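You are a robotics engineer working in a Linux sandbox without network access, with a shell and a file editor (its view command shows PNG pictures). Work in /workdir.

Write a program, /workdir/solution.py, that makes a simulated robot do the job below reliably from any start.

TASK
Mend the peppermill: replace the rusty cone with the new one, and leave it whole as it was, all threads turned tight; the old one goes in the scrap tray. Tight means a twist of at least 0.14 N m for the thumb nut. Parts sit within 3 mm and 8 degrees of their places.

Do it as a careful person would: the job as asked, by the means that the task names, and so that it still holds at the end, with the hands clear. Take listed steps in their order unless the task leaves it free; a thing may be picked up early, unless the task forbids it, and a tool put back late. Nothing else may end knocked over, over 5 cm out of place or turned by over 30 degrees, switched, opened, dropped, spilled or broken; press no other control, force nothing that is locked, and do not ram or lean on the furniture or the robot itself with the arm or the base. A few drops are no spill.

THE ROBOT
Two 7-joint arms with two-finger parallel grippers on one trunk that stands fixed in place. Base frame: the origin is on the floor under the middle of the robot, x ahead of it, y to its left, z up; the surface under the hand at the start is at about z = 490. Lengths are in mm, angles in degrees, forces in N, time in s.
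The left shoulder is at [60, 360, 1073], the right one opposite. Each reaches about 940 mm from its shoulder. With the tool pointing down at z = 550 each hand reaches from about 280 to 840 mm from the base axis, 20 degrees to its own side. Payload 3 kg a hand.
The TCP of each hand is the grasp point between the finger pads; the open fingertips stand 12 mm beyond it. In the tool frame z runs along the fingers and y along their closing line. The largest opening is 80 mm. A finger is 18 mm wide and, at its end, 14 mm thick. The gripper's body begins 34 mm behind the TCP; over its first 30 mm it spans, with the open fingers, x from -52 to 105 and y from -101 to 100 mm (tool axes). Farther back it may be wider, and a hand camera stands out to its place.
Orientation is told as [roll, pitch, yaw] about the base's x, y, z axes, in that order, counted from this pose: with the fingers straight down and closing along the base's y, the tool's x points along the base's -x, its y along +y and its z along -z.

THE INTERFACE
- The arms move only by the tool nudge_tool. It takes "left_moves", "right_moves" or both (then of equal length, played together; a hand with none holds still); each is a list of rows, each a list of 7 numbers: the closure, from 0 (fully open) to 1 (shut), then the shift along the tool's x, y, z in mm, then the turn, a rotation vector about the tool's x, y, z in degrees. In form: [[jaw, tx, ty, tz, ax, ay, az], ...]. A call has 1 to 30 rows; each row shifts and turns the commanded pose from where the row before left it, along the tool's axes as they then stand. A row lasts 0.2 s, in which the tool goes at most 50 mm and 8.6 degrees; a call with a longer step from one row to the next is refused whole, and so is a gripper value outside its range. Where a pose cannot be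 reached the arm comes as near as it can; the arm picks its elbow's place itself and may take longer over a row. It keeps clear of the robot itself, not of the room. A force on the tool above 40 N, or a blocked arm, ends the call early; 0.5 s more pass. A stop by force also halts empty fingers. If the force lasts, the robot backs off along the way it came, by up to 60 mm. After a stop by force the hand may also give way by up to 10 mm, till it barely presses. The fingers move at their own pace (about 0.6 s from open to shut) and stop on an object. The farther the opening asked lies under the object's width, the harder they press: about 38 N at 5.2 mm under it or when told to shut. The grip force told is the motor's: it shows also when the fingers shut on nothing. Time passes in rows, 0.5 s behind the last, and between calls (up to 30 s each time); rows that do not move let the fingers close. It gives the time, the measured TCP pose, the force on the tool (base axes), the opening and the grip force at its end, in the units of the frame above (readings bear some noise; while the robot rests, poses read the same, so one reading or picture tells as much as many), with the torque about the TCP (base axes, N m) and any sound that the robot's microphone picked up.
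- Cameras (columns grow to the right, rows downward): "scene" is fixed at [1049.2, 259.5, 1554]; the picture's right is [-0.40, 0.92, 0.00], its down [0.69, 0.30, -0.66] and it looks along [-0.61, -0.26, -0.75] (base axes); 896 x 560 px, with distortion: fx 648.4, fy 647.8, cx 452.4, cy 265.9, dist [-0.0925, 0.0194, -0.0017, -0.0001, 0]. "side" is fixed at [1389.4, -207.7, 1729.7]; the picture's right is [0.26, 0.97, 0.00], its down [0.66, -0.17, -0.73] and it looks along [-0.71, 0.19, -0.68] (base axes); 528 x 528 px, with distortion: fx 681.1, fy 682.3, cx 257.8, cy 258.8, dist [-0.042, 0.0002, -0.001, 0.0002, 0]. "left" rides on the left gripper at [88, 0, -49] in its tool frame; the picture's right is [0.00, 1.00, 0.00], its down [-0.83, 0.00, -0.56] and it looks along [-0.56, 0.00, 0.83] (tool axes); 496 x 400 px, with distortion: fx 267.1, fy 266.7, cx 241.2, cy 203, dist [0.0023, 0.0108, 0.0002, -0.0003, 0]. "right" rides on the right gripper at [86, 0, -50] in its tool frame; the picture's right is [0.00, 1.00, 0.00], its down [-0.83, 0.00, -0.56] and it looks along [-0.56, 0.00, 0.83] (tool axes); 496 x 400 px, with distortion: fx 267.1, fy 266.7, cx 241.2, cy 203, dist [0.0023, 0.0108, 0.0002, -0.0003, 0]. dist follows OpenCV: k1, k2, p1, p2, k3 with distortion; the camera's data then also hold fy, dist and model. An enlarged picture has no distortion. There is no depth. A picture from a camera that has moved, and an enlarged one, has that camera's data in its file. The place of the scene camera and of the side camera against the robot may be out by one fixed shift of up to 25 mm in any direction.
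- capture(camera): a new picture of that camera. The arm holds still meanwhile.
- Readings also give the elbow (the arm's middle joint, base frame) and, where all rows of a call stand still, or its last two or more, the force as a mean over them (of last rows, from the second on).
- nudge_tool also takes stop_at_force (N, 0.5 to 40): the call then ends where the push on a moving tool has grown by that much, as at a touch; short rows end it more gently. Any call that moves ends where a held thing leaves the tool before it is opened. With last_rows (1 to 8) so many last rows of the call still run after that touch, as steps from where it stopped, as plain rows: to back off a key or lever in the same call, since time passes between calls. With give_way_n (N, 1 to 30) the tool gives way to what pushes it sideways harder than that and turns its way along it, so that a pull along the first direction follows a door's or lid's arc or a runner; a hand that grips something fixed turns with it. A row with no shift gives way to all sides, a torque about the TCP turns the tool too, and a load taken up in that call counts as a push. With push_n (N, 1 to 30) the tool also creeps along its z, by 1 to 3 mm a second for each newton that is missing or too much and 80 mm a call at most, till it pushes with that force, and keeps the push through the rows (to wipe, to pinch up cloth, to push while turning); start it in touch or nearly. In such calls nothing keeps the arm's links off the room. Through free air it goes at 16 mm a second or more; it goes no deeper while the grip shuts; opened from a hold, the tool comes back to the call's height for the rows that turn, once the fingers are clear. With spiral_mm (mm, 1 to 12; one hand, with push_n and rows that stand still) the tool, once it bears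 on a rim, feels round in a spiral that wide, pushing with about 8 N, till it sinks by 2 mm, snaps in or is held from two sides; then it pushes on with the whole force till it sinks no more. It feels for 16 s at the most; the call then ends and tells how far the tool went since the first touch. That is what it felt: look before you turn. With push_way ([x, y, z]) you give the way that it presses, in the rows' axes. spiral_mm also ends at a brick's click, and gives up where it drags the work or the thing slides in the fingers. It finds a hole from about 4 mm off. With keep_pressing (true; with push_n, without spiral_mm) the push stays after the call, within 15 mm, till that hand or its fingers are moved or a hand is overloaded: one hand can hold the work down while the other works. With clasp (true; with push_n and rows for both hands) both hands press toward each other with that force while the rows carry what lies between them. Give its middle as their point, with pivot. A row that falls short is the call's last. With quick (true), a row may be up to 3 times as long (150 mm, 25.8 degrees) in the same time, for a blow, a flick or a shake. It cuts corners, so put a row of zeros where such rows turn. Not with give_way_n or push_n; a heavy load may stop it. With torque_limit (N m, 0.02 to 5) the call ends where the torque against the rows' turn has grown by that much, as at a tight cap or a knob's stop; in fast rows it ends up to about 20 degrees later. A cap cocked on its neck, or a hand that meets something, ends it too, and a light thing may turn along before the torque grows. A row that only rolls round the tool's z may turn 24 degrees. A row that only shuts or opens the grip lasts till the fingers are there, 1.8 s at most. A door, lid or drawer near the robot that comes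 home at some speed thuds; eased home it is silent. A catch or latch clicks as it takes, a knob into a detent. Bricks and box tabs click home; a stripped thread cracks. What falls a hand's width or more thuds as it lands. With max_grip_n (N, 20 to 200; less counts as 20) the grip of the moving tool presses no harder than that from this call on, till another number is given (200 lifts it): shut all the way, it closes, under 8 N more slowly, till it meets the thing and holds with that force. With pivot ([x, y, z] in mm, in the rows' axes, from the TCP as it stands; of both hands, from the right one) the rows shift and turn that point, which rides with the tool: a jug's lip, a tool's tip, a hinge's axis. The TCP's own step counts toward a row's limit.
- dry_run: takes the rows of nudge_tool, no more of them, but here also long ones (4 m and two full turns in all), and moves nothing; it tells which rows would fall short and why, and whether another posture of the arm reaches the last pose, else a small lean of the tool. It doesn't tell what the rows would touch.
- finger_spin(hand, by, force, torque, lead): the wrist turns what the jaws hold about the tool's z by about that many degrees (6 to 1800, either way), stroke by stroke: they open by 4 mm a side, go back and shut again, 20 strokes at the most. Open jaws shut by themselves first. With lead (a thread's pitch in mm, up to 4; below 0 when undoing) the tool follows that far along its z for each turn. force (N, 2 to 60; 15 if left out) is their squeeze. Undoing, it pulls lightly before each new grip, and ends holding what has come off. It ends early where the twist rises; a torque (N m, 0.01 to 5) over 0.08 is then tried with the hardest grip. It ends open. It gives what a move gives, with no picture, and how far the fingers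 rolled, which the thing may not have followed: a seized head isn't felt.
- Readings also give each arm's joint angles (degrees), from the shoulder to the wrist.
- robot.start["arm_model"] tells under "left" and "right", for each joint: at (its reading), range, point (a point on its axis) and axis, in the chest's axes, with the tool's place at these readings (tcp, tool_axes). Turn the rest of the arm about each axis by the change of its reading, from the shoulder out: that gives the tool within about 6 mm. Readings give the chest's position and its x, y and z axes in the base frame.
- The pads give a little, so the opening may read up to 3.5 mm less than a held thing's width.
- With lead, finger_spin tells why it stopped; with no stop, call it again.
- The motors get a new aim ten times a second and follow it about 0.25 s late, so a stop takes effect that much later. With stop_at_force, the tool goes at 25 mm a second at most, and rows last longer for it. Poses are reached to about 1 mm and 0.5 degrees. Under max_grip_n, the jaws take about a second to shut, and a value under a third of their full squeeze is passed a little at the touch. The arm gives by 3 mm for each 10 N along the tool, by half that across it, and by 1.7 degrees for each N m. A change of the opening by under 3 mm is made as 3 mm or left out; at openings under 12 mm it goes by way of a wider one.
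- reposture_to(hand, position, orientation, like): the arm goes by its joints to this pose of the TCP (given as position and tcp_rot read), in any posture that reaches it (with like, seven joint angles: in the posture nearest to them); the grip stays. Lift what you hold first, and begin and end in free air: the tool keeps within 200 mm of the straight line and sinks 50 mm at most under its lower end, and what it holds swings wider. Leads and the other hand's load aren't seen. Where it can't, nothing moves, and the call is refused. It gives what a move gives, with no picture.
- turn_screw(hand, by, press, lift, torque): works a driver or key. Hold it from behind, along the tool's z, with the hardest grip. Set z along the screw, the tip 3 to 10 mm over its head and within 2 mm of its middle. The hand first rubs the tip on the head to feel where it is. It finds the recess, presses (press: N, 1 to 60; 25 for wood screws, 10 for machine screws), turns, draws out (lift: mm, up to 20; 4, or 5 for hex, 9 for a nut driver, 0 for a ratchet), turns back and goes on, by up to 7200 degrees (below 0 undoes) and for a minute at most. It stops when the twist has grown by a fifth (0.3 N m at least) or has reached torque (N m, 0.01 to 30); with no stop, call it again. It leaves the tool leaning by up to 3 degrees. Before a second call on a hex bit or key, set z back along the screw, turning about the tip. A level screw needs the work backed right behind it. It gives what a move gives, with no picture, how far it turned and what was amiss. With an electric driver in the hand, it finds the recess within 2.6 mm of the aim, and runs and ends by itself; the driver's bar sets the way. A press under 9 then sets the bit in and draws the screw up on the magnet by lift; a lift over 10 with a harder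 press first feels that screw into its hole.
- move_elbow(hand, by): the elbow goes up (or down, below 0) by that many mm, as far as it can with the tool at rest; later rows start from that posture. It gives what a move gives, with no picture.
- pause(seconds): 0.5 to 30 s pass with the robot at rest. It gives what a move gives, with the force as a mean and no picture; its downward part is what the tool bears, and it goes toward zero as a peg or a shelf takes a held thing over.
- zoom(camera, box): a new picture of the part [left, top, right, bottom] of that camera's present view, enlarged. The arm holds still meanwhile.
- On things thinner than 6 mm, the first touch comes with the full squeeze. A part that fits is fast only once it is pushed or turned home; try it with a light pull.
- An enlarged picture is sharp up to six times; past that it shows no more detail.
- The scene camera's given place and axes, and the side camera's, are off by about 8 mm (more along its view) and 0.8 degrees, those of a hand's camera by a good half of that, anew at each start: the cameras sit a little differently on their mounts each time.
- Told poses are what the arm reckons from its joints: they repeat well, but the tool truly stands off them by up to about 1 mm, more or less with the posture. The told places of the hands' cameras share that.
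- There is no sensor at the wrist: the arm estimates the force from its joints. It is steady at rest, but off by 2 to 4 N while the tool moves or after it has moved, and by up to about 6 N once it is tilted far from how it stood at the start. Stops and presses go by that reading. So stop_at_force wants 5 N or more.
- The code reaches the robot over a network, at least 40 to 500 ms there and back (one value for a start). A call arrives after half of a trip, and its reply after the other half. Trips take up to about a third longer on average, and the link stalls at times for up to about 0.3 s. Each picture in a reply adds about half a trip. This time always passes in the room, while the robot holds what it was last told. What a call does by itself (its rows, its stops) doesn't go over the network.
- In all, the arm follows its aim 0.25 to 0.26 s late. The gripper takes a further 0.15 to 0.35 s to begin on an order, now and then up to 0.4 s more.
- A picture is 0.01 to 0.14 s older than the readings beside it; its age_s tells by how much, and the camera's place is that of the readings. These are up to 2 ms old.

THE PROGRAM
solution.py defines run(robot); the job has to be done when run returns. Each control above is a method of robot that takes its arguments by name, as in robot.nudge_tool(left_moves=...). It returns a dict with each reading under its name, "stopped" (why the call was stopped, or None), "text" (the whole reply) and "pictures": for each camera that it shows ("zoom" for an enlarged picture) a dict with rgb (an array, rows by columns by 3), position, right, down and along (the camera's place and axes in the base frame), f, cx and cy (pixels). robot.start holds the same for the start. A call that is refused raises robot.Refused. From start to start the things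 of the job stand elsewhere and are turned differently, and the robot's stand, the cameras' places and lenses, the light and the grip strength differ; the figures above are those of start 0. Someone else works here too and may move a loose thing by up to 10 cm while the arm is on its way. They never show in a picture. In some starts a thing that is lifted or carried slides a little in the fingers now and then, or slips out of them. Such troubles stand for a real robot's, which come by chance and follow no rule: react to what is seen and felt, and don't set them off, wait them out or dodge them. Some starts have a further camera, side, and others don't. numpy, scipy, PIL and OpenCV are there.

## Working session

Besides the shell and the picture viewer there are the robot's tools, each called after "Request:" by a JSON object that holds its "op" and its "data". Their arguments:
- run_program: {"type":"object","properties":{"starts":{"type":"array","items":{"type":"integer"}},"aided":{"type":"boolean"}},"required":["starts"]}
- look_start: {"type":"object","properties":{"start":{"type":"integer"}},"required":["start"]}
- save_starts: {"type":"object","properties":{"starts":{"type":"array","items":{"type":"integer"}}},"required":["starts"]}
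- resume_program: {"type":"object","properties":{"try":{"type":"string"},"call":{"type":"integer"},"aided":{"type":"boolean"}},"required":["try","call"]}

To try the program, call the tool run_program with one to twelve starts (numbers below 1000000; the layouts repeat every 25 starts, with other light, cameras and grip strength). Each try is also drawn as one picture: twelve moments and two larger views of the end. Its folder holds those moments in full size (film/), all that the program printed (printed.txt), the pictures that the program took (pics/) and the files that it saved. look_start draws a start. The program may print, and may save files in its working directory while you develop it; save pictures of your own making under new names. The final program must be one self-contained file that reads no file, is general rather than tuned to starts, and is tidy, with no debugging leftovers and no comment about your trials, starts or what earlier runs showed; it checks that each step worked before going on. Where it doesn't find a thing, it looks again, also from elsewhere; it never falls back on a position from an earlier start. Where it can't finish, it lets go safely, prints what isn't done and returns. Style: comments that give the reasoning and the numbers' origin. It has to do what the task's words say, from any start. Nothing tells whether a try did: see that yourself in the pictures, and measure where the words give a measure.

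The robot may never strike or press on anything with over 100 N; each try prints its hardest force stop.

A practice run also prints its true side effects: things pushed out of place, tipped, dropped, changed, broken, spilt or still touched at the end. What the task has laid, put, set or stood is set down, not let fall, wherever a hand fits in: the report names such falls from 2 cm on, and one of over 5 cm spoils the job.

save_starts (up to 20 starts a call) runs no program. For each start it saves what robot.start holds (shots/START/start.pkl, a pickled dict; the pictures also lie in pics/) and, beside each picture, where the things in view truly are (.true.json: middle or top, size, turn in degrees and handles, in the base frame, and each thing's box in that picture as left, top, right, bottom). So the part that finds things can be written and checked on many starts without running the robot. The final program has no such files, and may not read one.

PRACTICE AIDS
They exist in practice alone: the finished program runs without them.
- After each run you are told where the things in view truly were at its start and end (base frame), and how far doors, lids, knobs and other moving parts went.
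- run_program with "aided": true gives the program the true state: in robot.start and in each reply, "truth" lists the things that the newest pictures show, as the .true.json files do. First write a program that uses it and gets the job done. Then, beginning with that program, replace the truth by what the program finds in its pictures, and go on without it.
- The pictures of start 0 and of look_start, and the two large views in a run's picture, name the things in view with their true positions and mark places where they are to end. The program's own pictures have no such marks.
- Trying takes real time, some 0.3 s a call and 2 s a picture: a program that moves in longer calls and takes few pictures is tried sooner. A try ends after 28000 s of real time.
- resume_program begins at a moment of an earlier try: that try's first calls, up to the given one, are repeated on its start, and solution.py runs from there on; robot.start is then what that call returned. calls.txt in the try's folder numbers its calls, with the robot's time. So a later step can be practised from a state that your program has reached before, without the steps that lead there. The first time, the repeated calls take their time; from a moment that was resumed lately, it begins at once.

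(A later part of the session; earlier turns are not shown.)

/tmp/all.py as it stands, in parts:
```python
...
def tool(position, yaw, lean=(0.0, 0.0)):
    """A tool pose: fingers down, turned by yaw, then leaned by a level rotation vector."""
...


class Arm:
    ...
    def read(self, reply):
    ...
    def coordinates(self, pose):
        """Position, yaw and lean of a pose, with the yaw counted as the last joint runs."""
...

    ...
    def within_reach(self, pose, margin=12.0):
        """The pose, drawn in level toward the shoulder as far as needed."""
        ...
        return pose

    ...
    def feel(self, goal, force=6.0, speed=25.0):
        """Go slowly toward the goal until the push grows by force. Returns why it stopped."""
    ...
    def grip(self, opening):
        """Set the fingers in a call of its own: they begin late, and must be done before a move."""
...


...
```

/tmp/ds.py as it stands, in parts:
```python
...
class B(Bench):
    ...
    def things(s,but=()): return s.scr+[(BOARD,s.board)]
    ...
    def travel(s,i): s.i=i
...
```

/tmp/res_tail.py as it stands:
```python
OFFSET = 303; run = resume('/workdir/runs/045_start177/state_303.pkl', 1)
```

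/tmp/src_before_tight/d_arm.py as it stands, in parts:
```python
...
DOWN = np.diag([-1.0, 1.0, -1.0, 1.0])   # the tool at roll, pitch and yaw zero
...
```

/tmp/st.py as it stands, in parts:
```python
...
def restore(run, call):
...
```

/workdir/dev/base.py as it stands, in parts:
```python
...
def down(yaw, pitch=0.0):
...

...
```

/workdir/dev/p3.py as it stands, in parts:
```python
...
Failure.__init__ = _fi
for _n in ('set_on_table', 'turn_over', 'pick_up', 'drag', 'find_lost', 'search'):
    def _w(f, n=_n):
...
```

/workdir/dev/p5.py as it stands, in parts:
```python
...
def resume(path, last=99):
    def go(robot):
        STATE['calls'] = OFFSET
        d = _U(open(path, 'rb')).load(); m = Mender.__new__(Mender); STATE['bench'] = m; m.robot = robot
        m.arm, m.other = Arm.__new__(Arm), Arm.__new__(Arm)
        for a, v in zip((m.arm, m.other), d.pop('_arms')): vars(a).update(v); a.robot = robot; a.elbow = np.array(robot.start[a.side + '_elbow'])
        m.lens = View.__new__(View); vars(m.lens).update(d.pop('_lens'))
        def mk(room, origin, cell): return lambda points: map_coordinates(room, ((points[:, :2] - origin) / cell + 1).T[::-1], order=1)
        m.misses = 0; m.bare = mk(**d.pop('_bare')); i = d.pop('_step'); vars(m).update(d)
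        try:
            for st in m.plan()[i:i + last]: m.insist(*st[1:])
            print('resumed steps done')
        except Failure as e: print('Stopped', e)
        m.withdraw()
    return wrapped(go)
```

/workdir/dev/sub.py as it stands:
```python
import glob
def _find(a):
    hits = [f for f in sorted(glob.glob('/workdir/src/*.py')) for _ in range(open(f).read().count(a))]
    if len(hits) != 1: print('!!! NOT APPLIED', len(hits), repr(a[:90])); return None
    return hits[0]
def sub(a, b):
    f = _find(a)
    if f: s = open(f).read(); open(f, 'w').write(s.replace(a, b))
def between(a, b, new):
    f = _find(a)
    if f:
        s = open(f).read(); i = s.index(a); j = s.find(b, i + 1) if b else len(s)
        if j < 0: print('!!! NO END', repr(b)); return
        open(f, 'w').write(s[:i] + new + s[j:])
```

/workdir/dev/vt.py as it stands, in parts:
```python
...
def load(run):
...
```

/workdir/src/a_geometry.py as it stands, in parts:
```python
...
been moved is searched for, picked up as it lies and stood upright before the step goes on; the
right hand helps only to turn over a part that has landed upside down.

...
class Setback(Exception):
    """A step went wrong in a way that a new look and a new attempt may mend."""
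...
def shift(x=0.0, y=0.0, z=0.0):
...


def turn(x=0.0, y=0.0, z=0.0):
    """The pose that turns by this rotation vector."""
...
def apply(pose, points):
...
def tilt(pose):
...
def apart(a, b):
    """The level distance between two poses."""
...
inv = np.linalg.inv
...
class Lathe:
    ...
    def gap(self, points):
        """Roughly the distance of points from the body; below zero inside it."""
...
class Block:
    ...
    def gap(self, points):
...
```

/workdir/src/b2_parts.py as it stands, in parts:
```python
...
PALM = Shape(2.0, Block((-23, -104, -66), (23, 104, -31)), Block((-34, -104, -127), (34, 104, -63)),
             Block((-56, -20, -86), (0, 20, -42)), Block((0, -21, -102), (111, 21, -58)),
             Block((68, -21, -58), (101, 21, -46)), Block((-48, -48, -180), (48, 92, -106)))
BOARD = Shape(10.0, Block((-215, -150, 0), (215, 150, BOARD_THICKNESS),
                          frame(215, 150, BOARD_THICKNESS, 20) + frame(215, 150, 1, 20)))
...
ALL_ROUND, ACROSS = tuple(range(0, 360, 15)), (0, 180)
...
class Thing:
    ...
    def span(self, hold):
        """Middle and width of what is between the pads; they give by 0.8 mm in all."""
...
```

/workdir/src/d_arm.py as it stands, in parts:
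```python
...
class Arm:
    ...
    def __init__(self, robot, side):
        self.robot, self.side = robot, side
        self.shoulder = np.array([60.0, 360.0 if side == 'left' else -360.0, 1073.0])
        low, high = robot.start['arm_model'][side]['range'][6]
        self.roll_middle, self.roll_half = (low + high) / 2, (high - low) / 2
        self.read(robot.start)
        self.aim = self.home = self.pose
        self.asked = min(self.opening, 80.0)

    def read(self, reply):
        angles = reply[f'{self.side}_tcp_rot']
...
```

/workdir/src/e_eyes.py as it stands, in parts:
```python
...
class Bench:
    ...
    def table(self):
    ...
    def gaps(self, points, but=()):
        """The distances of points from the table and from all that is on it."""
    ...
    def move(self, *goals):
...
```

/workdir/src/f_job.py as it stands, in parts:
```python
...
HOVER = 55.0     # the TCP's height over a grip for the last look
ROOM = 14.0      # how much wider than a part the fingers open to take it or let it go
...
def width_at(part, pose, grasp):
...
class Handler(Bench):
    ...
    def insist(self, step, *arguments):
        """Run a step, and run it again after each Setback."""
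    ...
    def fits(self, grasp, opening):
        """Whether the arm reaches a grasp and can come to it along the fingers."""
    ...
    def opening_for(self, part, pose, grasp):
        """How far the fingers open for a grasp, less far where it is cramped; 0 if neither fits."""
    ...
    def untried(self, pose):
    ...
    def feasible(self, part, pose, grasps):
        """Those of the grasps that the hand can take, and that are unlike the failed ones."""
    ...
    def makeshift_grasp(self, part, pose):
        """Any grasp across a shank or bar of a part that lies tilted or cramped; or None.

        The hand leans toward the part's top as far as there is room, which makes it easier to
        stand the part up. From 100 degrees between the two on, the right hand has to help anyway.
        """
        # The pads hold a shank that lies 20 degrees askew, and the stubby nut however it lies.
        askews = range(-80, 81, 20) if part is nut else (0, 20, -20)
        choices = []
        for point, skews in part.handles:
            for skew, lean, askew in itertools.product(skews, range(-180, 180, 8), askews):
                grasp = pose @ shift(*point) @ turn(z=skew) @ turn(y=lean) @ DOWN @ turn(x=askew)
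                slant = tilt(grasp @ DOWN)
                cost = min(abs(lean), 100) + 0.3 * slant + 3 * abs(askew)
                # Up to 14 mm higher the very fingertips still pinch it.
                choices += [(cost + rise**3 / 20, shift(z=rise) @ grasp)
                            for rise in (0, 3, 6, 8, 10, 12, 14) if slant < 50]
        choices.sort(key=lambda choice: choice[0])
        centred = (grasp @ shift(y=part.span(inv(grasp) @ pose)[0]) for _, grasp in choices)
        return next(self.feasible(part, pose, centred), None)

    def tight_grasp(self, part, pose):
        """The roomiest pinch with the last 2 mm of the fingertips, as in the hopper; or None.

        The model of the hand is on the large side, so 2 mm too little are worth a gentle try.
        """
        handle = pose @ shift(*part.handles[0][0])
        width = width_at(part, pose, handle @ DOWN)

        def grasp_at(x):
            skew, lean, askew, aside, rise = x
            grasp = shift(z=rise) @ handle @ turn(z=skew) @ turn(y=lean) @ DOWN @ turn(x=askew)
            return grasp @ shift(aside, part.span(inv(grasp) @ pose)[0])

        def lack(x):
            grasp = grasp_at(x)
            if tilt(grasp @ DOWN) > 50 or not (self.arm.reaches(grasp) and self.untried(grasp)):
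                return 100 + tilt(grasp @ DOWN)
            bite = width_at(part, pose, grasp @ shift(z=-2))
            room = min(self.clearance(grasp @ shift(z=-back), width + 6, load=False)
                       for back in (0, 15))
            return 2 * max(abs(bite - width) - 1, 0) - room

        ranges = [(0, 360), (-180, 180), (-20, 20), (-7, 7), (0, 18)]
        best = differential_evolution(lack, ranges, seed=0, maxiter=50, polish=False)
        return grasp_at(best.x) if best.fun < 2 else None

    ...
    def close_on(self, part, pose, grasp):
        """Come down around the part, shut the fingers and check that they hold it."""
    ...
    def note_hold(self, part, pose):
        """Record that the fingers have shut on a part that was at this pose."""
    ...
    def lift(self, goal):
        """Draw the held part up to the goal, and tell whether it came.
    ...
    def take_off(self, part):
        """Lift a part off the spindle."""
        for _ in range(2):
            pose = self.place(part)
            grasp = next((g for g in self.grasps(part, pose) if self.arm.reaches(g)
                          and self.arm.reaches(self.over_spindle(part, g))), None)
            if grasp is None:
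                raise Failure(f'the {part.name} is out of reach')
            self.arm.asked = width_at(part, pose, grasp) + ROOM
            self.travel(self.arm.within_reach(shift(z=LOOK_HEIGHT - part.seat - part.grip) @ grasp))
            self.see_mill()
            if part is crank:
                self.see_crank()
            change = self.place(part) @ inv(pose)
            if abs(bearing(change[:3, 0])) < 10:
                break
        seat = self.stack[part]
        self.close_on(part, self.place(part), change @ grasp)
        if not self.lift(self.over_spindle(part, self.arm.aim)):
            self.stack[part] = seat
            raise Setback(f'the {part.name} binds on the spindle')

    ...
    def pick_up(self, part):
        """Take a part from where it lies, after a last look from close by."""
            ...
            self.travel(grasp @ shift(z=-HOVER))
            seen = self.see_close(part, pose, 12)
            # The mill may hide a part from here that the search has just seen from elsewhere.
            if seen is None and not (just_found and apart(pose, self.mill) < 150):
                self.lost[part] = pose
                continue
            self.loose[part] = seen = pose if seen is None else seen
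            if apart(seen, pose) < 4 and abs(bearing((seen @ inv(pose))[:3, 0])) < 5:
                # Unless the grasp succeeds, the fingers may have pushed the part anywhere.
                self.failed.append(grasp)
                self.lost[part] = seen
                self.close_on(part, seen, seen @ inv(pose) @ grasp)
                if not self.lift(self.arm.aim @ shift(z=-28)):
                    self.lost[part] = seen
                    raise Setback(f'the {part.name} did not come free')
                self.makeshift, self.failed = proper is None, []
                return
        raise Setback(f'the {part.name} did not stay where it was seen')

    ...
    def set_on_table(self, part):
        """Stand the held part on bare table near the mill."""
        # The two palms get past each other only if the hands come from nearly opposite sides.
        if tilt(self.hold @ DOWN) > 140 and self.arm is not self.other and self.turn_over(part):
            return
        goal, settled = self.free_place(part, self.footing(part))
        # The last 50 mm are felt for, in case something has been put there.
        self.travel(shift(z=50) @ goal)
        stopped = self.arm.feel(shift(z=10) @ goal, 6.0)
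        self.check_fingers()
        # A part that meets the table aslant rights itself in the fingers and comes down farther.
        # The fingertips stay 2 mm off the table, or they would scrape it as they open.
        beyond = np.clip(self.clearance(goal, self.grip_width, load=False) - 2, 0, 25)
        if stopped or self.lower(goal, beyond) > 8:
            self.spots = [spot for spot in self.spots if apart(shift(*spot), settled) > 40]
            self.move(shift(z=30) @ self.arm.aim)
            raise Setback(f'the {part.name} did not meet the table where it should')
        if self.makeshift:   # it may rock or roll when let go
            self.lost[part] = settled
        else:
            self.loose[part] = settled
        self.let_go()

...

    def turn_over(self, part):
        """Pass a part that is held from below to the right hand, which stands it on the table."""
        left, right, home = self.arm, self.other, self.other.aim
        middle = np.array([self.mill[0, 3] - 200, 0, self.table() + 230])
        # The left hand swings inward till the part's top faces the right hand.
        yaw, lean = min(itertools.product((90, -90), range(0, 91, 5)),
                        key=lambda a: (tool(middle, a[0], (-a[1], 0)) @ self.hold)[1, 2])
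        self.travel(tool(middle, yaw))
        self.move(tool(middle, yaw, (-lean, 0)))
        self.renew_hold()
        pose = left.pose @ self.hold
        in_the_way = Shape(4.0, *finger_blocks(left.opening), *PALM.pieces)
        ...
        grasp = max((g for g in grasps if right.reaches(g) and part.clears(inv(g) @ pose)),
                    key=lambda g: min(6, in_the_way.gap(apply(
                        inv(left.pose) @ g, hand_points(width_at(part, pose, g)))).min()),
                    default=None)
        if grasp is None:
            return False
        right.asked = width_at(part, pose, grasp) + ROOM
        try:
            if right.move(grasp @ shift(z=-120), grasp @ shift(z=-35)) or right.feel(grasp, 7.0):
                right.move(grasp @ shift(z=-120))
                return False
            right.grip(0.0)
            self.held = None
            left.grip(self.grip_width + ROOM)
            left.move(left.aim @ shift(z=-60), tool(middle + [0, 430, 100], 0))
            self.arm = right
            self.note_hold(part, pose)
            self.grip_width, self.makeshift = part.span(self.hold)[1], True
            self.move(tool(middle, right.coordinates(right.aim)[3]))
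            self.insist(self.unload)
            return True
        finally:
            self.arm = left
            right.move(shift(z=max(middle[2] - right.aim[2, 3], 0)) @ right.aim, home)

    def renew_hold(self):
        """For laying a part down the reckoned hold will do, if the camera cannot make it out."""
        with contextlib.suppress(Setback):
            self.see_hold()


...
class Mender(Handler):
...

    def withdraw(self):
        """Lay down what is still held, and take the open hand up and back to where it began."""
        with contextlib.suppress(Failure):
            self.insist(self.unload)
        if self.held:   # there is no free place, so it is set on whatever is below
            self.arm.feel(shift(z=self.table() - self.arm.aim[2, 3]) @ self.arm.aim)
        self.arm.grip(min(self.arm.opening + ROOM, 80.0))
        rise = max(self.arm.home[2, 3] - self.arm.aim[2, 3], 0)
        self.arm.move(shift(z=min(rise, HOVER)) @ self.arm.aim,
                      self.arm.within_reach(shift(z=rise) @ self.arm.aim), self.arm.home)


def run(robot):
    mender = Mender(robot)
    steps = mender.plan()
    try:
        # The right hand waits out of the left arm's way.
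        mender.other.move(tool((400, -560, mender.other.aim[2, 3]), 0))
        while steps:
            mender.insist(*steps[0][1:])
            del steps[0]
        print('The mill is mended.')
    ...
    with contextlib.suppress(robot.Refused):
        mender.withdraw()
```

```bash
cd /workdir && cat /tmp/ds.py | head -20; cat > /tmp/ed.py <<'E'
exec(open('/workdir/dev/sub.py').read())
between('    def drag(self, part, pose):', '    def pick_up(self, part):', '''    def way_out(self, part, pose):
        """Where the shut fingertips can bear on a cramped part, and a 60 mm step into the open."""
        points, others = apply(pose, part.shape.points), self.things(but=[part, BOARD])

        def room(step, things):
            return min(shape.gap(apply(inv(at), points + step + [0, 0, 3])).min()
                       for shape, at in things)

        steps = [step for step in (60 * turn(z=way)[:3, 0] for way in ALL_ROUND)
                 if all(room(share * step, self.things(but=[part])) > 0 for share in (0.3, 0.6, 1))]
        # The palm needs 110 mm of room at most; beyond that, nearer to the robot is better.
        steps.sort(key=lambda step: apart(shift(*step) @ pose, shift(*self.arm.shoulder)) / 4
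                   - min(room(step, others), 110))
        for steps, lean in itertools.product((steps[:6], steps[6:]), (0, -20, 20, 40, -40)):
            for step, (handle, _), yaw in itertools.product(steps, part.handles, ALL_ROUND):
                x, y, _ = apply(pose, handle)
                top = points[np.hypot(*(points[:, :2] - [x, y]).T) < 18, 2].max()
                touch = shift(x, y, top + 7) @ turn(z=yaw) @ turn(y=lean) @ DOWN @ shift(z=-12)
                # The hand will go 8 mm lower than that, and the palm needs room to follow.
                if self.untried(touch) and all(
                        self.fits(at, 0) and self.gaps(apply(at, PALM.points)).min() > 10
                        for at in (shift(*(share * step)) @ touch for share in (0, 0.5, 1))):
                    return touch, step
        return None, None

    def drag(self, part, pose):
        """Draw a part into the open under the shut fingertips. Returns whether there was a way."""
        touch, step = self.way_out(part, pose)
        if touch is None:
            return False
        self.arm.asked = 0.0
        self.travel(touch @ shift(z=-HOVER))
        self.move(touch @ shift(z=-10))
        del self.loose[part]
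        self.lost[part] = shift(*step / 2) @ pose
        self.failed.append(touch)
        if self.arm.feel(shift(z=-20) @ touch, 6.0, 10.0):
            # Another millimetre makes 3 N, and the pads grip better than the table does.
            self.move(shift(z=-1) @ self.arm.aim)
            self.arm.feel(shift(*step) @ self.arm.aim, 10.0)
        self.move(self.arm.aim @ shift(z=-HOVER))
        return True

''')
E
cp -r src /tmp/src_before_fetch; python3 /tmp/ed.py
cat > /tmp/t1.py <<'E'
exec(open('/tmp/st.py').read())
import time
m=restore('056_start2047',120); pose=m.loose[crank]; left=m.arm
for arm in (left,m.other):
    m.arm=arm
    t=time.time(); g=m.makeshift_grasp(crank,pose); print(arm.side,'grasp',None if g is None else arm.coordinates(g).round(0),'%.0fs'%(time.time()-t))
    t=time.time(); g,s=m.way_out(crank,pose); print(arm.side,'drag',None if g is None else (arm.coordinates(g).round(0),s.round(0)),'%.0fs'%(time.time()-t))
E
python3 /tmp/t1.py
```

```text
exec(open('/workdir/dev/vt.py').read())
THINGS={t.name:t for t in (nut,crank,wheel,bridge,old_cone,new_cone,tray)}
def pairs():
    out=[]
    for e in drops('023_*'):
        out.append(dict(run=e['run'],thing=e['part'],point=e['point'],views=e['views'],truth=e['truth'],mill=e['mill'],board=e['board']))
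    for d in sorted(glob.glob('/workdir/runs/022_*')):
        run=d.split('/')[-1]; L=[e for e in load(run) if e['tag']=='sweep']
        for a,b in zip(L[::2],L[1::2]):
            out.append(dict(run=run,thing=a['thing'],point=a['point'],views=[a,b],truth=b['truth'],mill=b['mill'],board=b['board']))
    return out
def tr(e):
    return e['truth'].get(e['thing']) or e['truth'].get('mill '+e['thing'])
def traypose(t): return shift(*t['centre'][:2],t['foot_top_z'][0])@turn(z=t['yaw'])
def pairs_of(pattern):
    out=[]
    for d in sorted(glob.glob('/workdir/runs/'+pattern)):
        run=d.split('/')[-1]; L=[e for e in load(run) if e['tag']=='sweep']
        for a,b in zip(L[::2],L[1::2]):
            out.append(dict(run=run,call=b['call'],thing=a['thing'],point=a['point'],views=[a,b],truth=b['truth'],mill=b['mill'],board=b['board']))
left grasp None 15s
left drag None 5s
right grasp [874. -27. 811.   2.  12. -26.] 5s
right drag (array([ 866.,  -33.,  826., -165.,   10.,  -39.]), array([ 42., -42.,   0.])) 0s
```

```bash
cd /workdir && grep -E "^(11[7-9]|12[0-1]|13[7-9]|14[01])\|" runs/053_start1020/log.txt | grep " N" | cut -c1-170; grep -h -A7 "GRASP crank" runs/0[2-5]*/log.txt | grep -E "GRASP crank.*t[6-9][0-9]\.|SETBACK the fingers (did|met)" | cut -c1-175 | tail -24
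```

```text
117|269  N4  [581.8, -148.1, 821.8] [-10.6, -9.5, -167.6] F [0.6, -0.2, 0.3] Tz -0.06 o 53.1 0.0 J [28, 65, 30, 57, -25, 78, -115] 
118|271  N7 {'stop_at_force': 7.0} [576.6, -143.8, 795.3] [-10.5, -9.5, -167.6] F [0.1, -1.5, 0.8] Tz -0.09 o 53.1 0.1 J [26, 66, 31, 60, -27, 75, -114] 
119|272  N2  [576.4, -143.9, 795.3] [-10.5, -9.5, -167.6] F [0.1, -1.6, 0.8] Tz -0.09 o 53.1 0.0 J [26, 66, 31, 60, -27, 75, -114] 
120|274  N1  [576.7, -144.9, 798.0] [-10.9, -9.4, -167.5] F [0.9, -1.6, 4.9] Tz -0.17 o 22.1 37.8 J [26, 66, 31, 59, -27, 76, -114] 
121|276  N1  [576.5, -144.8, 798.0] [-10.9, -9.4, -167.5] F [0.4, -1.5, 0.2] Tz -0.14 o 53.1 0.0 J [26, 66, 31, 59, -27, 76, -114] 
137|369  N4  [579.6, -140.3, 821.6] [11.3, 10.6, 11.8] F [-0.3, -1.3, 0.2] Tz -0.06 o 53.1 0.1 J [40, 60, 7, 59, -4, 76, 56] 
138|371  N7 {'stop_at_force': 7.0} [573.3, -136.4, 794.5] [11.4, 10.6, 11.8] F [0.6, -1.3, -0.1] Tz -0.08 o 53.1 0.1 J [38, 61, 9, 62, -6, 73, 57] 
139|372  N2  [573.4, -136.5, 794.7] [11.3, 10.6, 11.8] F [0.7, -1.3, -0.1] Tz -0.08 o 53.1 0.1 J [38, 61, 9, 62, -6, 73, 57] 
140|374  N1  [573.7, -136.4, 797.6] [11.5, 10.7, 11.9] F [0.8, -0.5, 5.1] Tz -0.05 o 22.1 38.6 J [38, 61, 9, 61, -6, 74, 57] 
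141|376  N1  [573.6, -136.4, 797.6] [11.5, 10.7, 11.9] F [0.8, -0.4, -0.4] Tz -0.05 o 53.1 0.1 J [38, 61, 9, 61, -6, 74, 57] 
155|429 GRASP crank [564.90 183.03 781.54 y-176.9 t77.9] tool [486.24 148.5  787.08 -84.97  42.07  -1.77] askew 36 truth [526.0, 162.0, 783.0] tilt 78 off [ 0.1 -0.6 -0.7]
131|303 GRASP crank [561.74 27.90 783.12 y-131.5 t87.6] tool [ 530.51  -54.1   790.74 -219.26   19.38   -1.41] askew 76 truth [551.0, -13.0, 782.0] tilt 88 off [-0.7 -2.1  1.4
277|602 GRASP crank [560.66 245.32 782.29 y59.0 t78.4] tool [576.13 330.2  788.89 -30.01 -16.77 -20.74] askew 52 truth [565.0, 289.0, 783.0] tilt 78 off [-0.6  0.6  0.5]
374|977 GRASP crank [562.91 -140.98 782.12 y87.5 t77.7] tool [596.73 -61.84 786.65  -3.08  -2.75  17.79] askew 60 truth [585.0, -103.0, 783.0] tilt 78 off [-0.9  1.   0.9]
131|280 GRASP crank [560.05 27.62 784.20 y-131.7 t88.4] tool [529.   -53.96 789.43 -40.64  14.78  -7.18] askew 84 truth [551.0, -13.0, 782.0] tilt 88 off [-2.5 -2.3  2.2]
161|399 SETBACK the fingers met something at the crank
337|779 GRASP crank [685.84 221.24 781.81 y-81.3 t78.0] tool [ 668.04  136.7   787.21 -173.64   11.21  -48.83] askew 28 truth [674.0, 179.0, 783.0] tilt 78 off [-1.4 -0.2 -0.5
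118|327 GRASP crank [577.16 207.07 796.55 y-99.7 t78.3] tool [593.48 122.41 804.09  -9.92   2.36  -6.25] askew 84 truth [590.0, 165.0, 797.0] tilt 78 off [-0.3 -0.5  1.3]
142|419 GRASP crank [513.74 71.98 782.61 y-100.9 t75.9] tool [527.73 -13.25 788.22 -10.13   8.4   14.55] askew 60 truth [525.0, 30.0, 783.0] tilt 78 off [ 0.2 -1.   0.6]
116|267 GRASP crank [569.48 -151.48 781.89 y97.4 t78.0] tool [ 576.08 -144.09  794.7  -168.55    8.36   11.54] askew 68 truth [584.0, -109.0, 783.0] tilt 78 off [-0.3 -0.4  0.
122|277 SETBACK the fingers did not close on the crank
136|367 GRASP crank [566.33 -143.21 781.96 y97.1 t79.2] tool [ 573.23 -135.97  794.68   10.97    8.9    12.77] askew 68 truth [581.0, -101.0, 783.0] tilt 78 off [-0.1 -0.2  0.
142|378 SETBACK the fingers did not close on the crank
169|515 GRASP crank [506.59 -145.48 781.93 y89.1 t80.1] tool [538.57 -65.37 788.71  -1.73  -2.54  28.1 ] askew 52 truth [527.0, -106.0, 783.0] tilt 78 off [-0.1  0.   0.1]
```

```bash
cd /workdir && cat > /tmp/ed.py <<'E'
exec(open('/workdir/dev/sub.py').read())
between('''        choices = []
        for point, skews in part.handles:''', '    def tight_grasp(self', '''        choices = []
        for point, skews in part.handles:
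            # A wider span would mean that a pad bears on something beside the handle.
            widest = width_at(part, pose, pose @ shift(*point) @ DOWN) + 6
            for skew, lean, askew in itertools.product(skews, range(-180, 180, 8), askews):
                grasp = pose @ shift(*point) @ turn(z=skew) @ turn(y=lean) @ DOWN @ turn(x=askew)
                slant = tilt(grasp @ DOWN)
                cost = min(abs(lean), 100) + 0.3 * slant + 3 * abs(askew)
                # Up to 14 mm higher the very fingertips still pinch it.
                choices += [(cost + rise**3 / 20, shift(z=rise) @ grasp, widest)
                            for rise in (0, 3, 6, 8, 10, 12, 14) if slant < 50]

        def centred():
            for _, grasp, widest in sorted(choices, key=lambda choice: choice[0]):
                middle, width = part.span(inv(grasp) @ pose)
                if width < widest:
                    yield grasp @ shift(y=middle)

        return next(self.feasible(part, pose, centred()), None)

''')
sub('''        self.aim = self.home = self.pose
''', '''        self.aim = self.home = self.pose
        # Here it waits while the other arm works.
        self.aside = tool((400, math.copysign(560, self.shoulder[1]), self.pose[2, 3]), 0)
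''')
sub('''        # The right hand waits out of the left arm's way.
        mender.other.move(tool((400, -560, mender.other.aim[2, 3]), 0))
''', '''        mender.other.move(mender.other.aside)
''')
sub("        mender.withdraw()", "        mender.withdraw(mender.arm.home)")
between('''
    def withdraw(self):''', '''

def run(robot):''', '')
sub('''    def pick_up(self, part):
''', '''    def raise_from(self, part, pose, grasp):
        """Shut the fingers on a lying part and lift it clear."""
        # Unless the grasp succeeds, the fingers may have pushed the part anywhere.
        self.failed.append(grasp)
        self.lost[part] = pose
        self.close_on(part, pose, grasp)
        if not self.lift(self.arm.aim @ shift(z=-28)):
            self.lost[part] = pose
            raise Setback(f'the {part.name} did not come free')
        self.failed = []

    def fetch(self, part, pose):
        """Let the right hand bring a part in, or drag it. Returns whether it could get at it."""
        with self.right_hand():
            grasp = self.makeshift_grasp(part, pose)
            if grasp is None:
                return self.drag(part, pose)
            self.arm.asked = self.opening_for(part, pose, grasp)
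            self.travel(grasp @ shift(z=-HOVER))
            self.raise_from(part, pose, grasp)
            self.makeshift = True
            return True

    def pick_up(self, part):
''')
between('''                # Unless the grasp succeeds, the fingers may have pushed the part anywhere.
                self.failed.append(grasp)
                self.lost[part] = seen''', '''        raise Setback(f'the {part.name} did not stay''', '''                self.raise_from(part, seen, seen @ inv(pose) @ grasp)
                self.makeshift = proper is None
                return
''')
sub('''            if grasp is None:
                grasp = self.tight_grasp(part, pose)
''', '''            if grasp is None and self.fetch(part, pose):
                continue
            if grasp is None:
                grasp = self.tight_grasp(part, pose)
''')
sub("self.arm is not self.other and self.turn_over(part)", "self.arm.side == 'left' and self.turn_over(part)")
sub('''    def turn_over(self, part):
''', '''    def withdraw(self, goal):
        """Lay down what is still held, and take the open hand up and away to the goal."""
        with contextlib.suppress(Failure):
            self.insist(self.unload)
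        if self.held:   # there is no free place, so it is set on whatever is below
            self.arm.feel(shift(z=self.table() - self.arm.aim[2, 3]) @ self.arm.aim)
            self.lost[self.held], self.held = self.arm.pose @ self.hold, None
        self.arm.grip(min(self.arm.opening + ROOM, 80.0))
        rise = max(goal[2, 3] - self.arm.aim[2, 3], 0)
        self.arm.move(shift(z=min(rise, HOVER)) @ self.arm.aim,
                      self.arm.within_reach(shift(z=rise) @ self.arm.aim), goal)

    @contextlib.contextmanager
    def right_hand(self):
        """Work with the right hand while the left one waits. It ends by laying down its load."""
        self.withdraw(self.arm.aside)
        self.arm, self.other = self.other, self.arm
        try:
            yield
        finally:
            self.withdraw(self.arm.aside)
            self.arm, self.other = self.other, self.arm

    def turn_over(self, part):
''')
sub("        left, right, home = self.arm, self.other, self.other.aim\n", "        left, right = self.arm, self.other\n")
between('''        try:
            if right.move(grasp @ shift(z=-120)''', '    def renew_hold(self):', '''        if right.move(grasp @ shift(z=-120), grasp @ shift(z=-35)) or right.feel(grasp, 7.0):
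            right.move(grasp @ shift(z=-120), right.aside)
            return False
        right.grip(0.0)
        self.held = None
        left.grip(self.grip_width + ROOM)
        left.move(left.aim @ shift(z=-60), tool(middle + [0, 430, 100], 0))
        with self.right_hand():
            self.note_hold(part, pose)
            self.grip_width, self.makeshift = part.span(self.hold)[1], True
            self.move(tool(middle, right.coordinates(right.aim)[3]))
        return True

''')
sub('''right hand helps only to turn over a part that has landed upside down.''', '''right hand helps only with a part that has landed upside down or out of the left one's reach.''')
E
python3 /tmp/ed.py; sed -i "s/m.misses = 0; m.bare/m.misses = 0; [setattr(a, 'aside', tool((400, math.copysign(560, a.shoulder[1]), a.home[2, 3]), 0)) for a in (m.arm, m.other)]; m.bare/; s/m.withdraw()/m.withdraw(m.arm.home)/" dev/p5.py; sed -i "s/'set_on_table', 'turn_over'/'set_on_table', 'fetch', 'turn_over'/" dev/p3.py; python3 /tmp/t1.py; cat dev/p4.py
```

```text
left grasp None 14s
left drag None 5s
right grasp [ 874.  -32.  810. -163.   24.  -38.] 5s
right drag (array([ 866.,  -33.,  826., -165.,   10.,  -39.]), array([ 42., -42.,   0.])) 0s

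# ---- dev fault injection: open the fingers at a random row of a carry
import random
INJ = dict(n=0, max=4, p=0.4, rng=None, on=False)
_travel = Bench.travel
def _tr(s, goal):
    if INJ['rng'] is None: INJ['rng'] = random.Random(int(s.arm.home[0, 3] * 100) + SEED)
    INJ['on'] = bool(s.held) and INJ['n'] < INJ['max'] and np.linalg.norm(goal[:3, 3] - s.arm.aim[:3, 3]) > 120 and INJ['rng'].random() < INJ['p'] and s.arm.side == 'left' and not s.makeshift
    try: return _travel(s, goal)
    finally: INJ['on'] = False
Bench.travel = _tr
_play = Arm.play
def _pl(s, poses, **o):
    if not INJ['on']: return _play(s, poses, **o)
    INJ['on'] = False; INJ['n'] += 1
    k = INJ['rng'].randrange(0, min(len(poses), 27) - 2); rows = []
    for i, pose in enumerate(poses[:k + 3]):
        step = inv(s.aim) @ pose; s.aim = pose
        rows.append([1.0 if i < k else 1 - (s.opening + 10) / 80, *step[:3, 3].tolist(), *Rotation.from_matrix(step[:3, :3]).as_rotvec(degrees=True).tolist()])
    say('INJECT', STATE['bench'].held.name, k, 'of', len(poses), 'at', poses[min(k + 1, len(poses) - 1)][:3, 3] - STATE['bench'].mill[:3, 3])
    s.read(s.robot.nudge_tool(left_moves=rows)); s.read(s.robot.nudge_tool(left_moves=[[1, 0, 0, 0, 0, 0, 0]]))
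    return 'injected'
Arm.play = _pl
SEED = 7
```

```bash
cd /workdir; cat dev/res.sh; cat dev/build.sh; ls dev; wc -l src/*; diff -r /tmp/src_before_fetch src
```

```text
#!/bin/bash
# dev/res.sh run call [steps]
cd /workdir; echo "OFFSET = ${4:-$2}; run = resume('/workdir/runs/$1/state_$2.pkl', ${3:-1})" > /tmp/res_tail.py; dev/build.sh dev/debug.py dev/p3.py dev/p5.py /tmp/res_tail.py
#!/bin/bash
cd /workdir; cat src/a_geometry.py src/b_models.py src/b2_parts.py src/c_vision.py src/d_arm.py src/e_eyes.py $(ls src/f_job.py 2>/dev/null) "$@" > solution.py; python3 -m py_compile solution.py && wc -l solution.py
base.py
brief.sh
build.sh
cal_009_start0.pkl
cal_009_start3.pkl
debug.py
drift.py
e1.py
e2.py
e3.py
e4.py
e5.py
e6.py
e7.py
e8.py
fallback_019.py
fallback_050.py
fallback_051.py
fallback_054.py
g_proto.py
h1.py
h2.py
h3.py
lg.sh
meas.py
meas2.py
meas3.py
mont.py
p1.py
p2.py
p3.py
p4.py
p5.py
p6.py
rec.sh
res.sh
sub.py
t1.py
t2.py
t3.py
t4.py
t5.py
tq.py
vt.py
x1.py
   199 src/a_geometry.py
    78 src/b2_parts.py
    74 src/b_models.py
   306 src/c_vision.py
   137 src/d_arm.py
   489 src/e_eyes.py
   804 src/f_job.py
  2087 total
diff -r /tmp/src_before_fetch/a_geometry.py src/a_geometry.py
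12c12
< right hand helps only to turn over a part that has landed upside down.
---
> right hand helps only with a part that has landed upside down or out of the left one's reach.
diff -r /tmp/src_before_fetch/d_arm.py src/d_arm.py
22a23,24
>         # Here it waits while the other arm works.
>         self.aside = tool((400, math.copysign(560, self.shoulder[1]), self.pose[2, 3]), 0)
diff -r /tmp/src_before_fetch/f_job.py src/f_job.py
95a96,97
>             # A wider span would mean that a pad bears on something beside the handle.
>             widest = width_at(part, pose, pose @ shift(*point) @ DOWN) + 6
101c103
<                 choices += [(cost + rise**3 / 20, shift(z=rise) @ grasp)
---
>                 choices += [(cost + rise**3 / 20, shift(z=rise) @ grasp, widest)
103,105c105,112
<         choices.sort(key=lambda choice: choice[0])
<         centred = (grasp @ shift(y=part.span(inv(grasp) @ pose)[0]) for _, grasp in choices)
<         return next(self.feasible(part, pose, centred), None)
---
> 
>         def centred():
>             for _, grasp, widest in sorted(choices, key=lambda choice: choice[0]):
>                 middle, width = part.span(inv(grasp) @ pose)
>                 if width < widest:
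>                     yield grasp @ shift(y=middle)
> 
>         return next(self.feasible(part, pose, centred()), None)
196,197c203,204
<     def drag(self, part, pose):
<         """Draw a cramped part 60 mm into the open under the shut fingertips, if there is a way."""
---
>     def way_out(self, part, pose):
>         """Where the shut fingertips can bear on a cramped part, and a 60 mm step into the open."""
209,230c216,267
<         for lean, step, (handle, _), yaw in itertools.product((0, -20, 20, 40), steps[:6],
<                                                               part.handles, ALL_ROUND):
<             x, y, _ = apply(pose, handle)
<             top = points[np.hypot(*(points[:, :2] - [x, y]).T) < 18, 2].max()
<             touch = shift(x, y, top + 7) @ turn(z=yaw) @ turn(y=lean) @ DOWN @ shift(z=-12)
<             # The hand will go 8 mm lower than that, and the palm needs room to follow.
<             if self.untried(touch) and all(
<                     self.fits(at, 0) and self.gaps(apply(at, PALM.points)).min() > 10
<                     for at in (shift(*(share * step)) @ touch for share in (0, 0.5, 1))):
<                 self.arm.asked = 0.0
<                 self.travel(touch @ shift(z=-HOVER))
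<                 self.move(touch @ shift(z=-10))
<                 del self.loose[part]
<                 self.lost[part] = shift(*step / 2) @ pose
<                 self.failed.append(touch)
<                 if self.arm.feel(shift(z=-20) @ touch, 6.0, 10.0):
<                     # Another millimetre makes 3 N, and the pads grip better than the table does.
<                     self.move(shift(z=-1) @ self.arm.aim)
<                     self.arm.feel(shift(*step) @ self.arm.aim, 10.0)
<                 self.move(self.arm.aim @ shift(z=-HOVER))
<                 return True
<         return False
---
>         for steps, lean in itertools.product((steps[:6], steps[6:]), (0, -20, 20, 40, -40)):
>             for step, (handle, _), yaw in itertools.product(steps, part.handles, ALL_ROUND):
>                 x, y, _ = apply(pose, handle)
>                 top = points[np.hypot(*(points[:, :2] - [x, y]).T) < 18, 2].max()
>                 touch = shift(x, y, top + 7) @ turn(z=yaw) @ turn(y=lean) @ DOWN @ shift(z=-12)
>                 # The hand will go 8 mm lower than that, and the palm needs room to follow.
>                 if self.untried(touch) and all(
>                         self.fits(at, 0) and self.gaps(apply(at, PALM.points)).min() > 10
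>                         for at in (shift(*(share * step)) @ touch for share in (0, 0.5, 1))):
>                     return touch, step
>         return None, None
> 
>     def drag(self, part, pose):
>         """Draw a part into the open under the shut fingertips. Returns whether there was a way."""
>         touch, step = self.way_out(part, pose)
>         if touch is None:
>             return False
>         self.arm.asked = 0.0
>         self.travel(touch @ shift(z=-HOVER))
>         self.move(touch @ shift(z=-10))
>         del self.loose[part]
>         self.lost[part] = shift(*step / 2) @ pose
>         self.failed.append(touch)
>         if self.arm.feel(shift(z=-20) @ touch, 6.0, 10.0):
>             # Another millimetre makes 3 N, and the pads grip better than the table does.
>             self.move(shift(z=-1) @ self.arm.aim)
>             self.arm.feel(shift(*step) @ self.arm.aim, 10.0)
>         self.move(self.arm.aim @ shift(z=-HOVER))
>         return True
> 
>     def raise_from(self, part, pose, grasp):
>         """Shut the fingers on a lying part and lift it clear."""
>         # Unless the grasp succeeds, the fingers may have pushed the part anywhere.
>         self.failed.append(grasp)
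>         self.lost[part] = pose
>         self.close_on(part, pose, grasp)
>         if not self.lift(self.arm.aim @ shift(z=-28)):
>             self.lost[part] = pose
>             raise Setback(f'the {part.name} did not come free')
>         self.failed = []
> 
>     def fetch(self, part, pose):
>         """Let the right hand bring a part in, or drag it. Returns whether it could get at it."""
>         with self.right_hand():
>             grasp = self.makeshift_grasp(part, pose)
>             if grasp is None:
>                 return self.drag(part, pose)
>             self.arm.asked = self.opening_for(part, pose, grasp)
>             self.travel(grasp @ shift(z=-HOVER))
>             self.raise_from(part, pose, grasp)
>             self.makeshift = True
>             return True
244a282,283
>             if grasp is None and self.fetch(part, pose):
>                 continue
261,268c300,301
<                 # Unless the grasp succeeds, the fingers may have pushed the part anywhere.
<                 self.failed.append(grasp)
<                 self.lost[part] = seen
<                 self.close_on(part, seen, seen @ inv(pose) @ grasp)
<                 if not self.lift(self.arm.aim @ shift(z=-28)):
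<                     self.lost[part] = seen
<                     raise Setback(f'the {part.name} did not come free')
<                 self.makeshift, self.failed = proper is None, []
---
>                 self.raise_from(part, seen, seen @ inv(pose) @ grasp)
>                 self.makeshift = proper is None
333c366
<         if tilt(self.hold @ DOWN) > 140 and self.arm is not self.other and self.turn_over(part):
---
>         if tilt(self.hold @ DOWN) > 140 and self.arm.side == 'left' and self.turn_over(part):
356a390,412
>     def withdraw(self, goal):
>         """Lay down what is still held, and take the open hand up and away to the goal."""
>         with contextlib.suppress(Failure):
>             self.insist(self.unload)
>         if self.held:   # there is no free place, so it is set on whatever is below
>             self.arm.feel(shift(z=self.table() - self.arm.aim[2, 3]) @ self.arm.aim)
>             self.lost[self.held], self.held = self.arm.pose @ self.hold, None
>         self.arm.grip(min(self.arm.opening + ROOM, 80.0))
>         rise = max(goal[2, 3] - self.arm.aim[2, 3], 0)
>         self.arm.move(shift(z=min(rise, HOVER)) @ self.arm.aim,
>                       self.arm.within_reach(shift(z=rise) @ self.arm.aim), goal)
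> 
>     @contextlib.contextmanager
>     def right_hand(self):
>         """Work with the right hand while the left one waits. It ends by laying down its load."""
>         self.withdraw(self.arm.aside)
>         self.arm, self.other = self.other, self.arm
>         try:
>             yield
>         finally:
>             self.withdraw(self.arm.aside)
>             self.arm, self.other = self.other, self.arm
> 
359c415
<         left, right, home = self.arm, self.other, self.other.aim
---
>         left, right = self.arm, self.other
378,386c434,441
<         try:
<             if right.move(grasp @ shift(z=-120), grasp @ shift(z=-35)) or right.feel(grasp, 7.0):
<                 right.move(grasp @ shift(z=-120))
<                 return False
<             right.grip(0.0)
<             self.held = None
<             left.grip(self.grip_width + ROOM)
<             left.move(left.aim @ shift(z=-60), tool(middle + [0, 430, 100], 0))
<             self.arm = right
---
>         if right.move(grasp @ shift(z=-120), grasp @ shift(z=-35)) or right.feel(grasp, 7.0):
>             right.move(grasp @ shift(z=-120), right.aside)
>             return False
>         right.grip(0.0)
>         self.held = None
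>         left.grip(self.grip_width + ROOM)
>         left.move(left.aim @ shift(z=-60), tool(middle + [0, 430, 100], 0))
>         with self.right_hand():
390,394c445
<             self.insist(self.unload)
<             return True
<         finally:
<             self.arm = left
<             right.move(shift(z=max(middle[2] - right.aim[2, 3], 0)) @ right.aim, home)
---
>         return True
740,750d790
<     def withdraw(self):
<         """Lay down what is still held, and take the open hand up and back to where it began."""
<         with contextlib.suppress(Failure):
<             self.insist(self.unload)
<         if self.held:   # there is no free place, so it is set on whatever is below
<             self.arm.feel(shift(z=self.table() - self.arm.aim[2, 3]) @ self.arm.aim)
<         self.arm.grip(min(self.arm.opening + ROOM, 80.0))
<         rise = max(self.arm.home[2, 3] - self.arm.aim[2, 3], 0)
<         self.arm.move(shift(z=min(rise, HOVER)) @ self.arm.aim,
<                       self.arm.within_reach(shift(z=rise) @ self.arm.aim), self.arm.home)
< 
756,757c796
<         # The right hand waits out of the left arm's way.
<         mender.other.move(tool((400, -560, mender.other.aim[2, 3]), 0))
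---
>         mender.other.move(mender.other.aside)
765c804
<         mender.withdraw()
---
>         mender.withdraw(mender.arm.home)
```

```bash
cd /workdir; ls runs/056_start2047/ | head -40; dev/res.sh 056_start2047 120 1; sed -n 1,200p dev/p5.py; tail -30 runs/056_start2047/log.txt
```

```text
calls.txt
film
film.png
log.pkl
log.txt
pics
printed.txt
solution.py
state_102.pkl
state_120.pkl
2273 solution.py

# ---- dev: state dumps and resuming
_THINGS = {t.name: t for t in (nut, crank, wheel, bridge, old_cone, new_cone, tray)}
class _P(pickle.Pickler):
    def persistent_id(s, o): return o.name if isinstance(o, Thing) else None
class _U(pickle.Unpickler):
    def persistent_load(s, n): return _THINGS[n]
def _dump(s):
    if s.arm.side != 'left' or s.bare is None: return
    d = {k: v for k, v in vars(s).items() if k not in ('robot', 'arm', 'other', 'bare', 'lens')}
    d['_arms'] = [{k: v for k, v in vars(a).items() if k != 'robot'} for a in (s.arm, s.other)]
    d['_lens'] = {k: getattr(s.lens, k) for k in ('focal', 'centre', 'limit')}
    d['_bare'] = dict(zip(s.bare.__code__.co_freevars, [c.cell_contents for c in s.bare.__closure__]))
    d['_step'] = STATE.get('step')
    _P(open('state_%d.pkl' % STATE['calls'], 'wb')).dump(d)
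_in5 = Handler.insist
def _i5(s, step, *a):
    for i, st in enumerate(s.plan()):
        if st[1].__name__ == step.__name__ and tuple(st[2:]) == a: STATE['step'] = i
    return _in5(s, step, *a)
Handler.insist = _i5
for _c, _n in ((Bench, 'find_lost'), (Handler, 'proper_grasp')):
    def _w(f, n=_n):
        def g(s, *a): _dump(s); return f(s, *a)
        return g
    setattr(_c, _n, _w(getattr(_c, _n)))
def resume(path, last=99):
    def go(robot):
        STATE['calls'] = OFFSET
        d = _U(open(path, 'rb')).load(); m = Mender.__new__(Mender); STATE['bench'] = m; m.robot = robot
        m.arm, m.other = Arm.__new__(Arm), Arm.__new__(Arm)
        for a, v in zip((m.arm, m.other), d.pop('_arms')): vars(a).update(v); a.robot = robot; a.elbow = np.array(robot.start[a.side + '_elbow'])
        m.lens = View.__new__(View); vars(m.lens).update(d.pop('_lens'))
        def mk(room, origin, cell): return lambda points: map_coordinates(room, ((points[:, :2] - origin) / cell + 1).T[::-1], order=1)
        m.misses = 0; [setattr(a, 'aside', tool((400, math.copysign(560, a.shoulder[1]), a.home[2, 3]), 0)) for a in (m.arm, m.other)]; m.bare = mk(**d.pop('_bare')); i = d.pop('_step'); vars(m).update(d)
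        try:
            for st in m.plan()[i:i + last]: m.insist(*st[1:])
            print('resumed steps done')
        except Failure as e: print('Stopped', e)
        m.withdraw(m.arm.home)
    return wrapped(go)
104|240 SWIVEL 4 lean 0 slack 41 left
105|240 SEE see_mill MILL 0.82 [776.61 150.48 784.59 y96.8 t0.0] 0.2s
106|240 SEE see_on_spindle CRANK 0.16 [776.28 150.80 926.19 y-74.5 t1.4] 2.5s
106|240 DO search crank
107|246  N8  [734.8, 143.4, 1084.7] [0.0, 0.1, -17.5] F [1.7, 1.0, -1.8] Tz -0.19 o 40.0 0.0 J [13, 30, 6, 74, -3, 76, 2] 
107|246 SWIVEL 4 lean 0 slack 60 left
109|249  N12  [659.2, -31.7, 1037.0] [0.2, -0.1, -33.0] F [1.2, -0.3, -0.4] Tz 0.1 o 40.0 0.0 J [25, 33, 12, 78, -7, 70, 4] 
109|249 SWIVEL 8 lean 0 slack 67 left
111|255  N22  [659.0, -31.8, 1037.1] [-0.3, 0.1, -153.0] F [1.3, 1.2, -0.7] Tz -0.08 o 40.0 0.2 J [12, 36, 30, 77, -18, 72, -110] 
111|255 SWIVEL 20 lean 0 slack 67 left
112|255 LYING crank at [659. -32. 793.] score 0.36 [764.23 -75.99 810.09 y177.0 t123.1] gap -1.8 truth [856.0, 5.0, 797.0] tilt 78 off [-131.5  -62.2    6.6] 36s
113|287  N22  [714.3, -50.7, 1037.9] [-0.2, -0.2, -32.2] F [-0.7, 1.4, 0.2] Tz -0.16 o 40.0 0.1 J [27, 49, 10, 50, -7, 82, 2] 
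113|287 SWIVEL 8 lean 0 slack 12 left
115|293  N22  [714.6, -50.4, 1037.8] [0.1, 0.4, -152.0] F [0.8, 2.2, -1.8] Tz -0.08 o 40.0 0.1 J [20, 51, 25, 50, -20, 83, -113] 
115|293 RESID [ 0.43 -0.23 -0.21] 0.41
115|293 SWIVEL 23 lean 0 slack 12 left
116|293 LYING crank at [724. -57. 804.] score 0.47 [763.97 -78.43 807.65 y-179.8 t103.6] gap -1.9 truth [856.0, 5.0, 797.0] tilt 78 off [-131.3  -64.2    3. ] 36s
117|324  N19  [758.7, 31.6, 1037.5] [-0.1, 0.0, -55.2] F [1.8, 1.2, -1.2] Tz -0.09 o 40.0 0.1 J [20, 49, 11, 49, -8, 82, -27] 
117|324 SWIVEL 10 lean 0 slack 13 left
119|329  N19  [758.8, 31.6, 1037.5] [0.1, -0.1, 64.8] F [-0.5, 0.3, -0.2] Tz -0.07 o 40.0 0.0 J [28, 49, -6, 49, 4, 82, 88] 
119|329 SWIVEL 5 lean 0 slack 13 left
120|329 LYING crank at [869. -20. 793.] score 0.70 [881.66 -30.59 796.31 y97.3 t78.6] gap 0.0 truth [856.0, 5.0, 797.0] tilt 78 off [1.2 1.5 0.4] 35s
120|329 PLAN proper_grasp none 0.0
120|329 PLAN makeshift_grasp none 15.8
120|329 DO drag crank
120|329 FAILURE the hand cannot get at the crank
120|329 STEP unload
121|361  N1  [758.8, 31.7, 1037.5] [0.1, -0.1, 64.8] F [-0.6, 0.4, -0.4] Tz -0.07 o 54.0 0.1 J [28, 49, -6, 49, 4, 82, 88] 
122|366  N21  [496.2, 263.5, 1194.6] [0.1, 0.0, 0.2] F [1.2, 1.3, -1.0] Tz -0.08 o 54.0 0.1 J [20, -21, -6, 122, -2, 78, 15] 
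122|366 END rss 219 cpu 143 real 309
```

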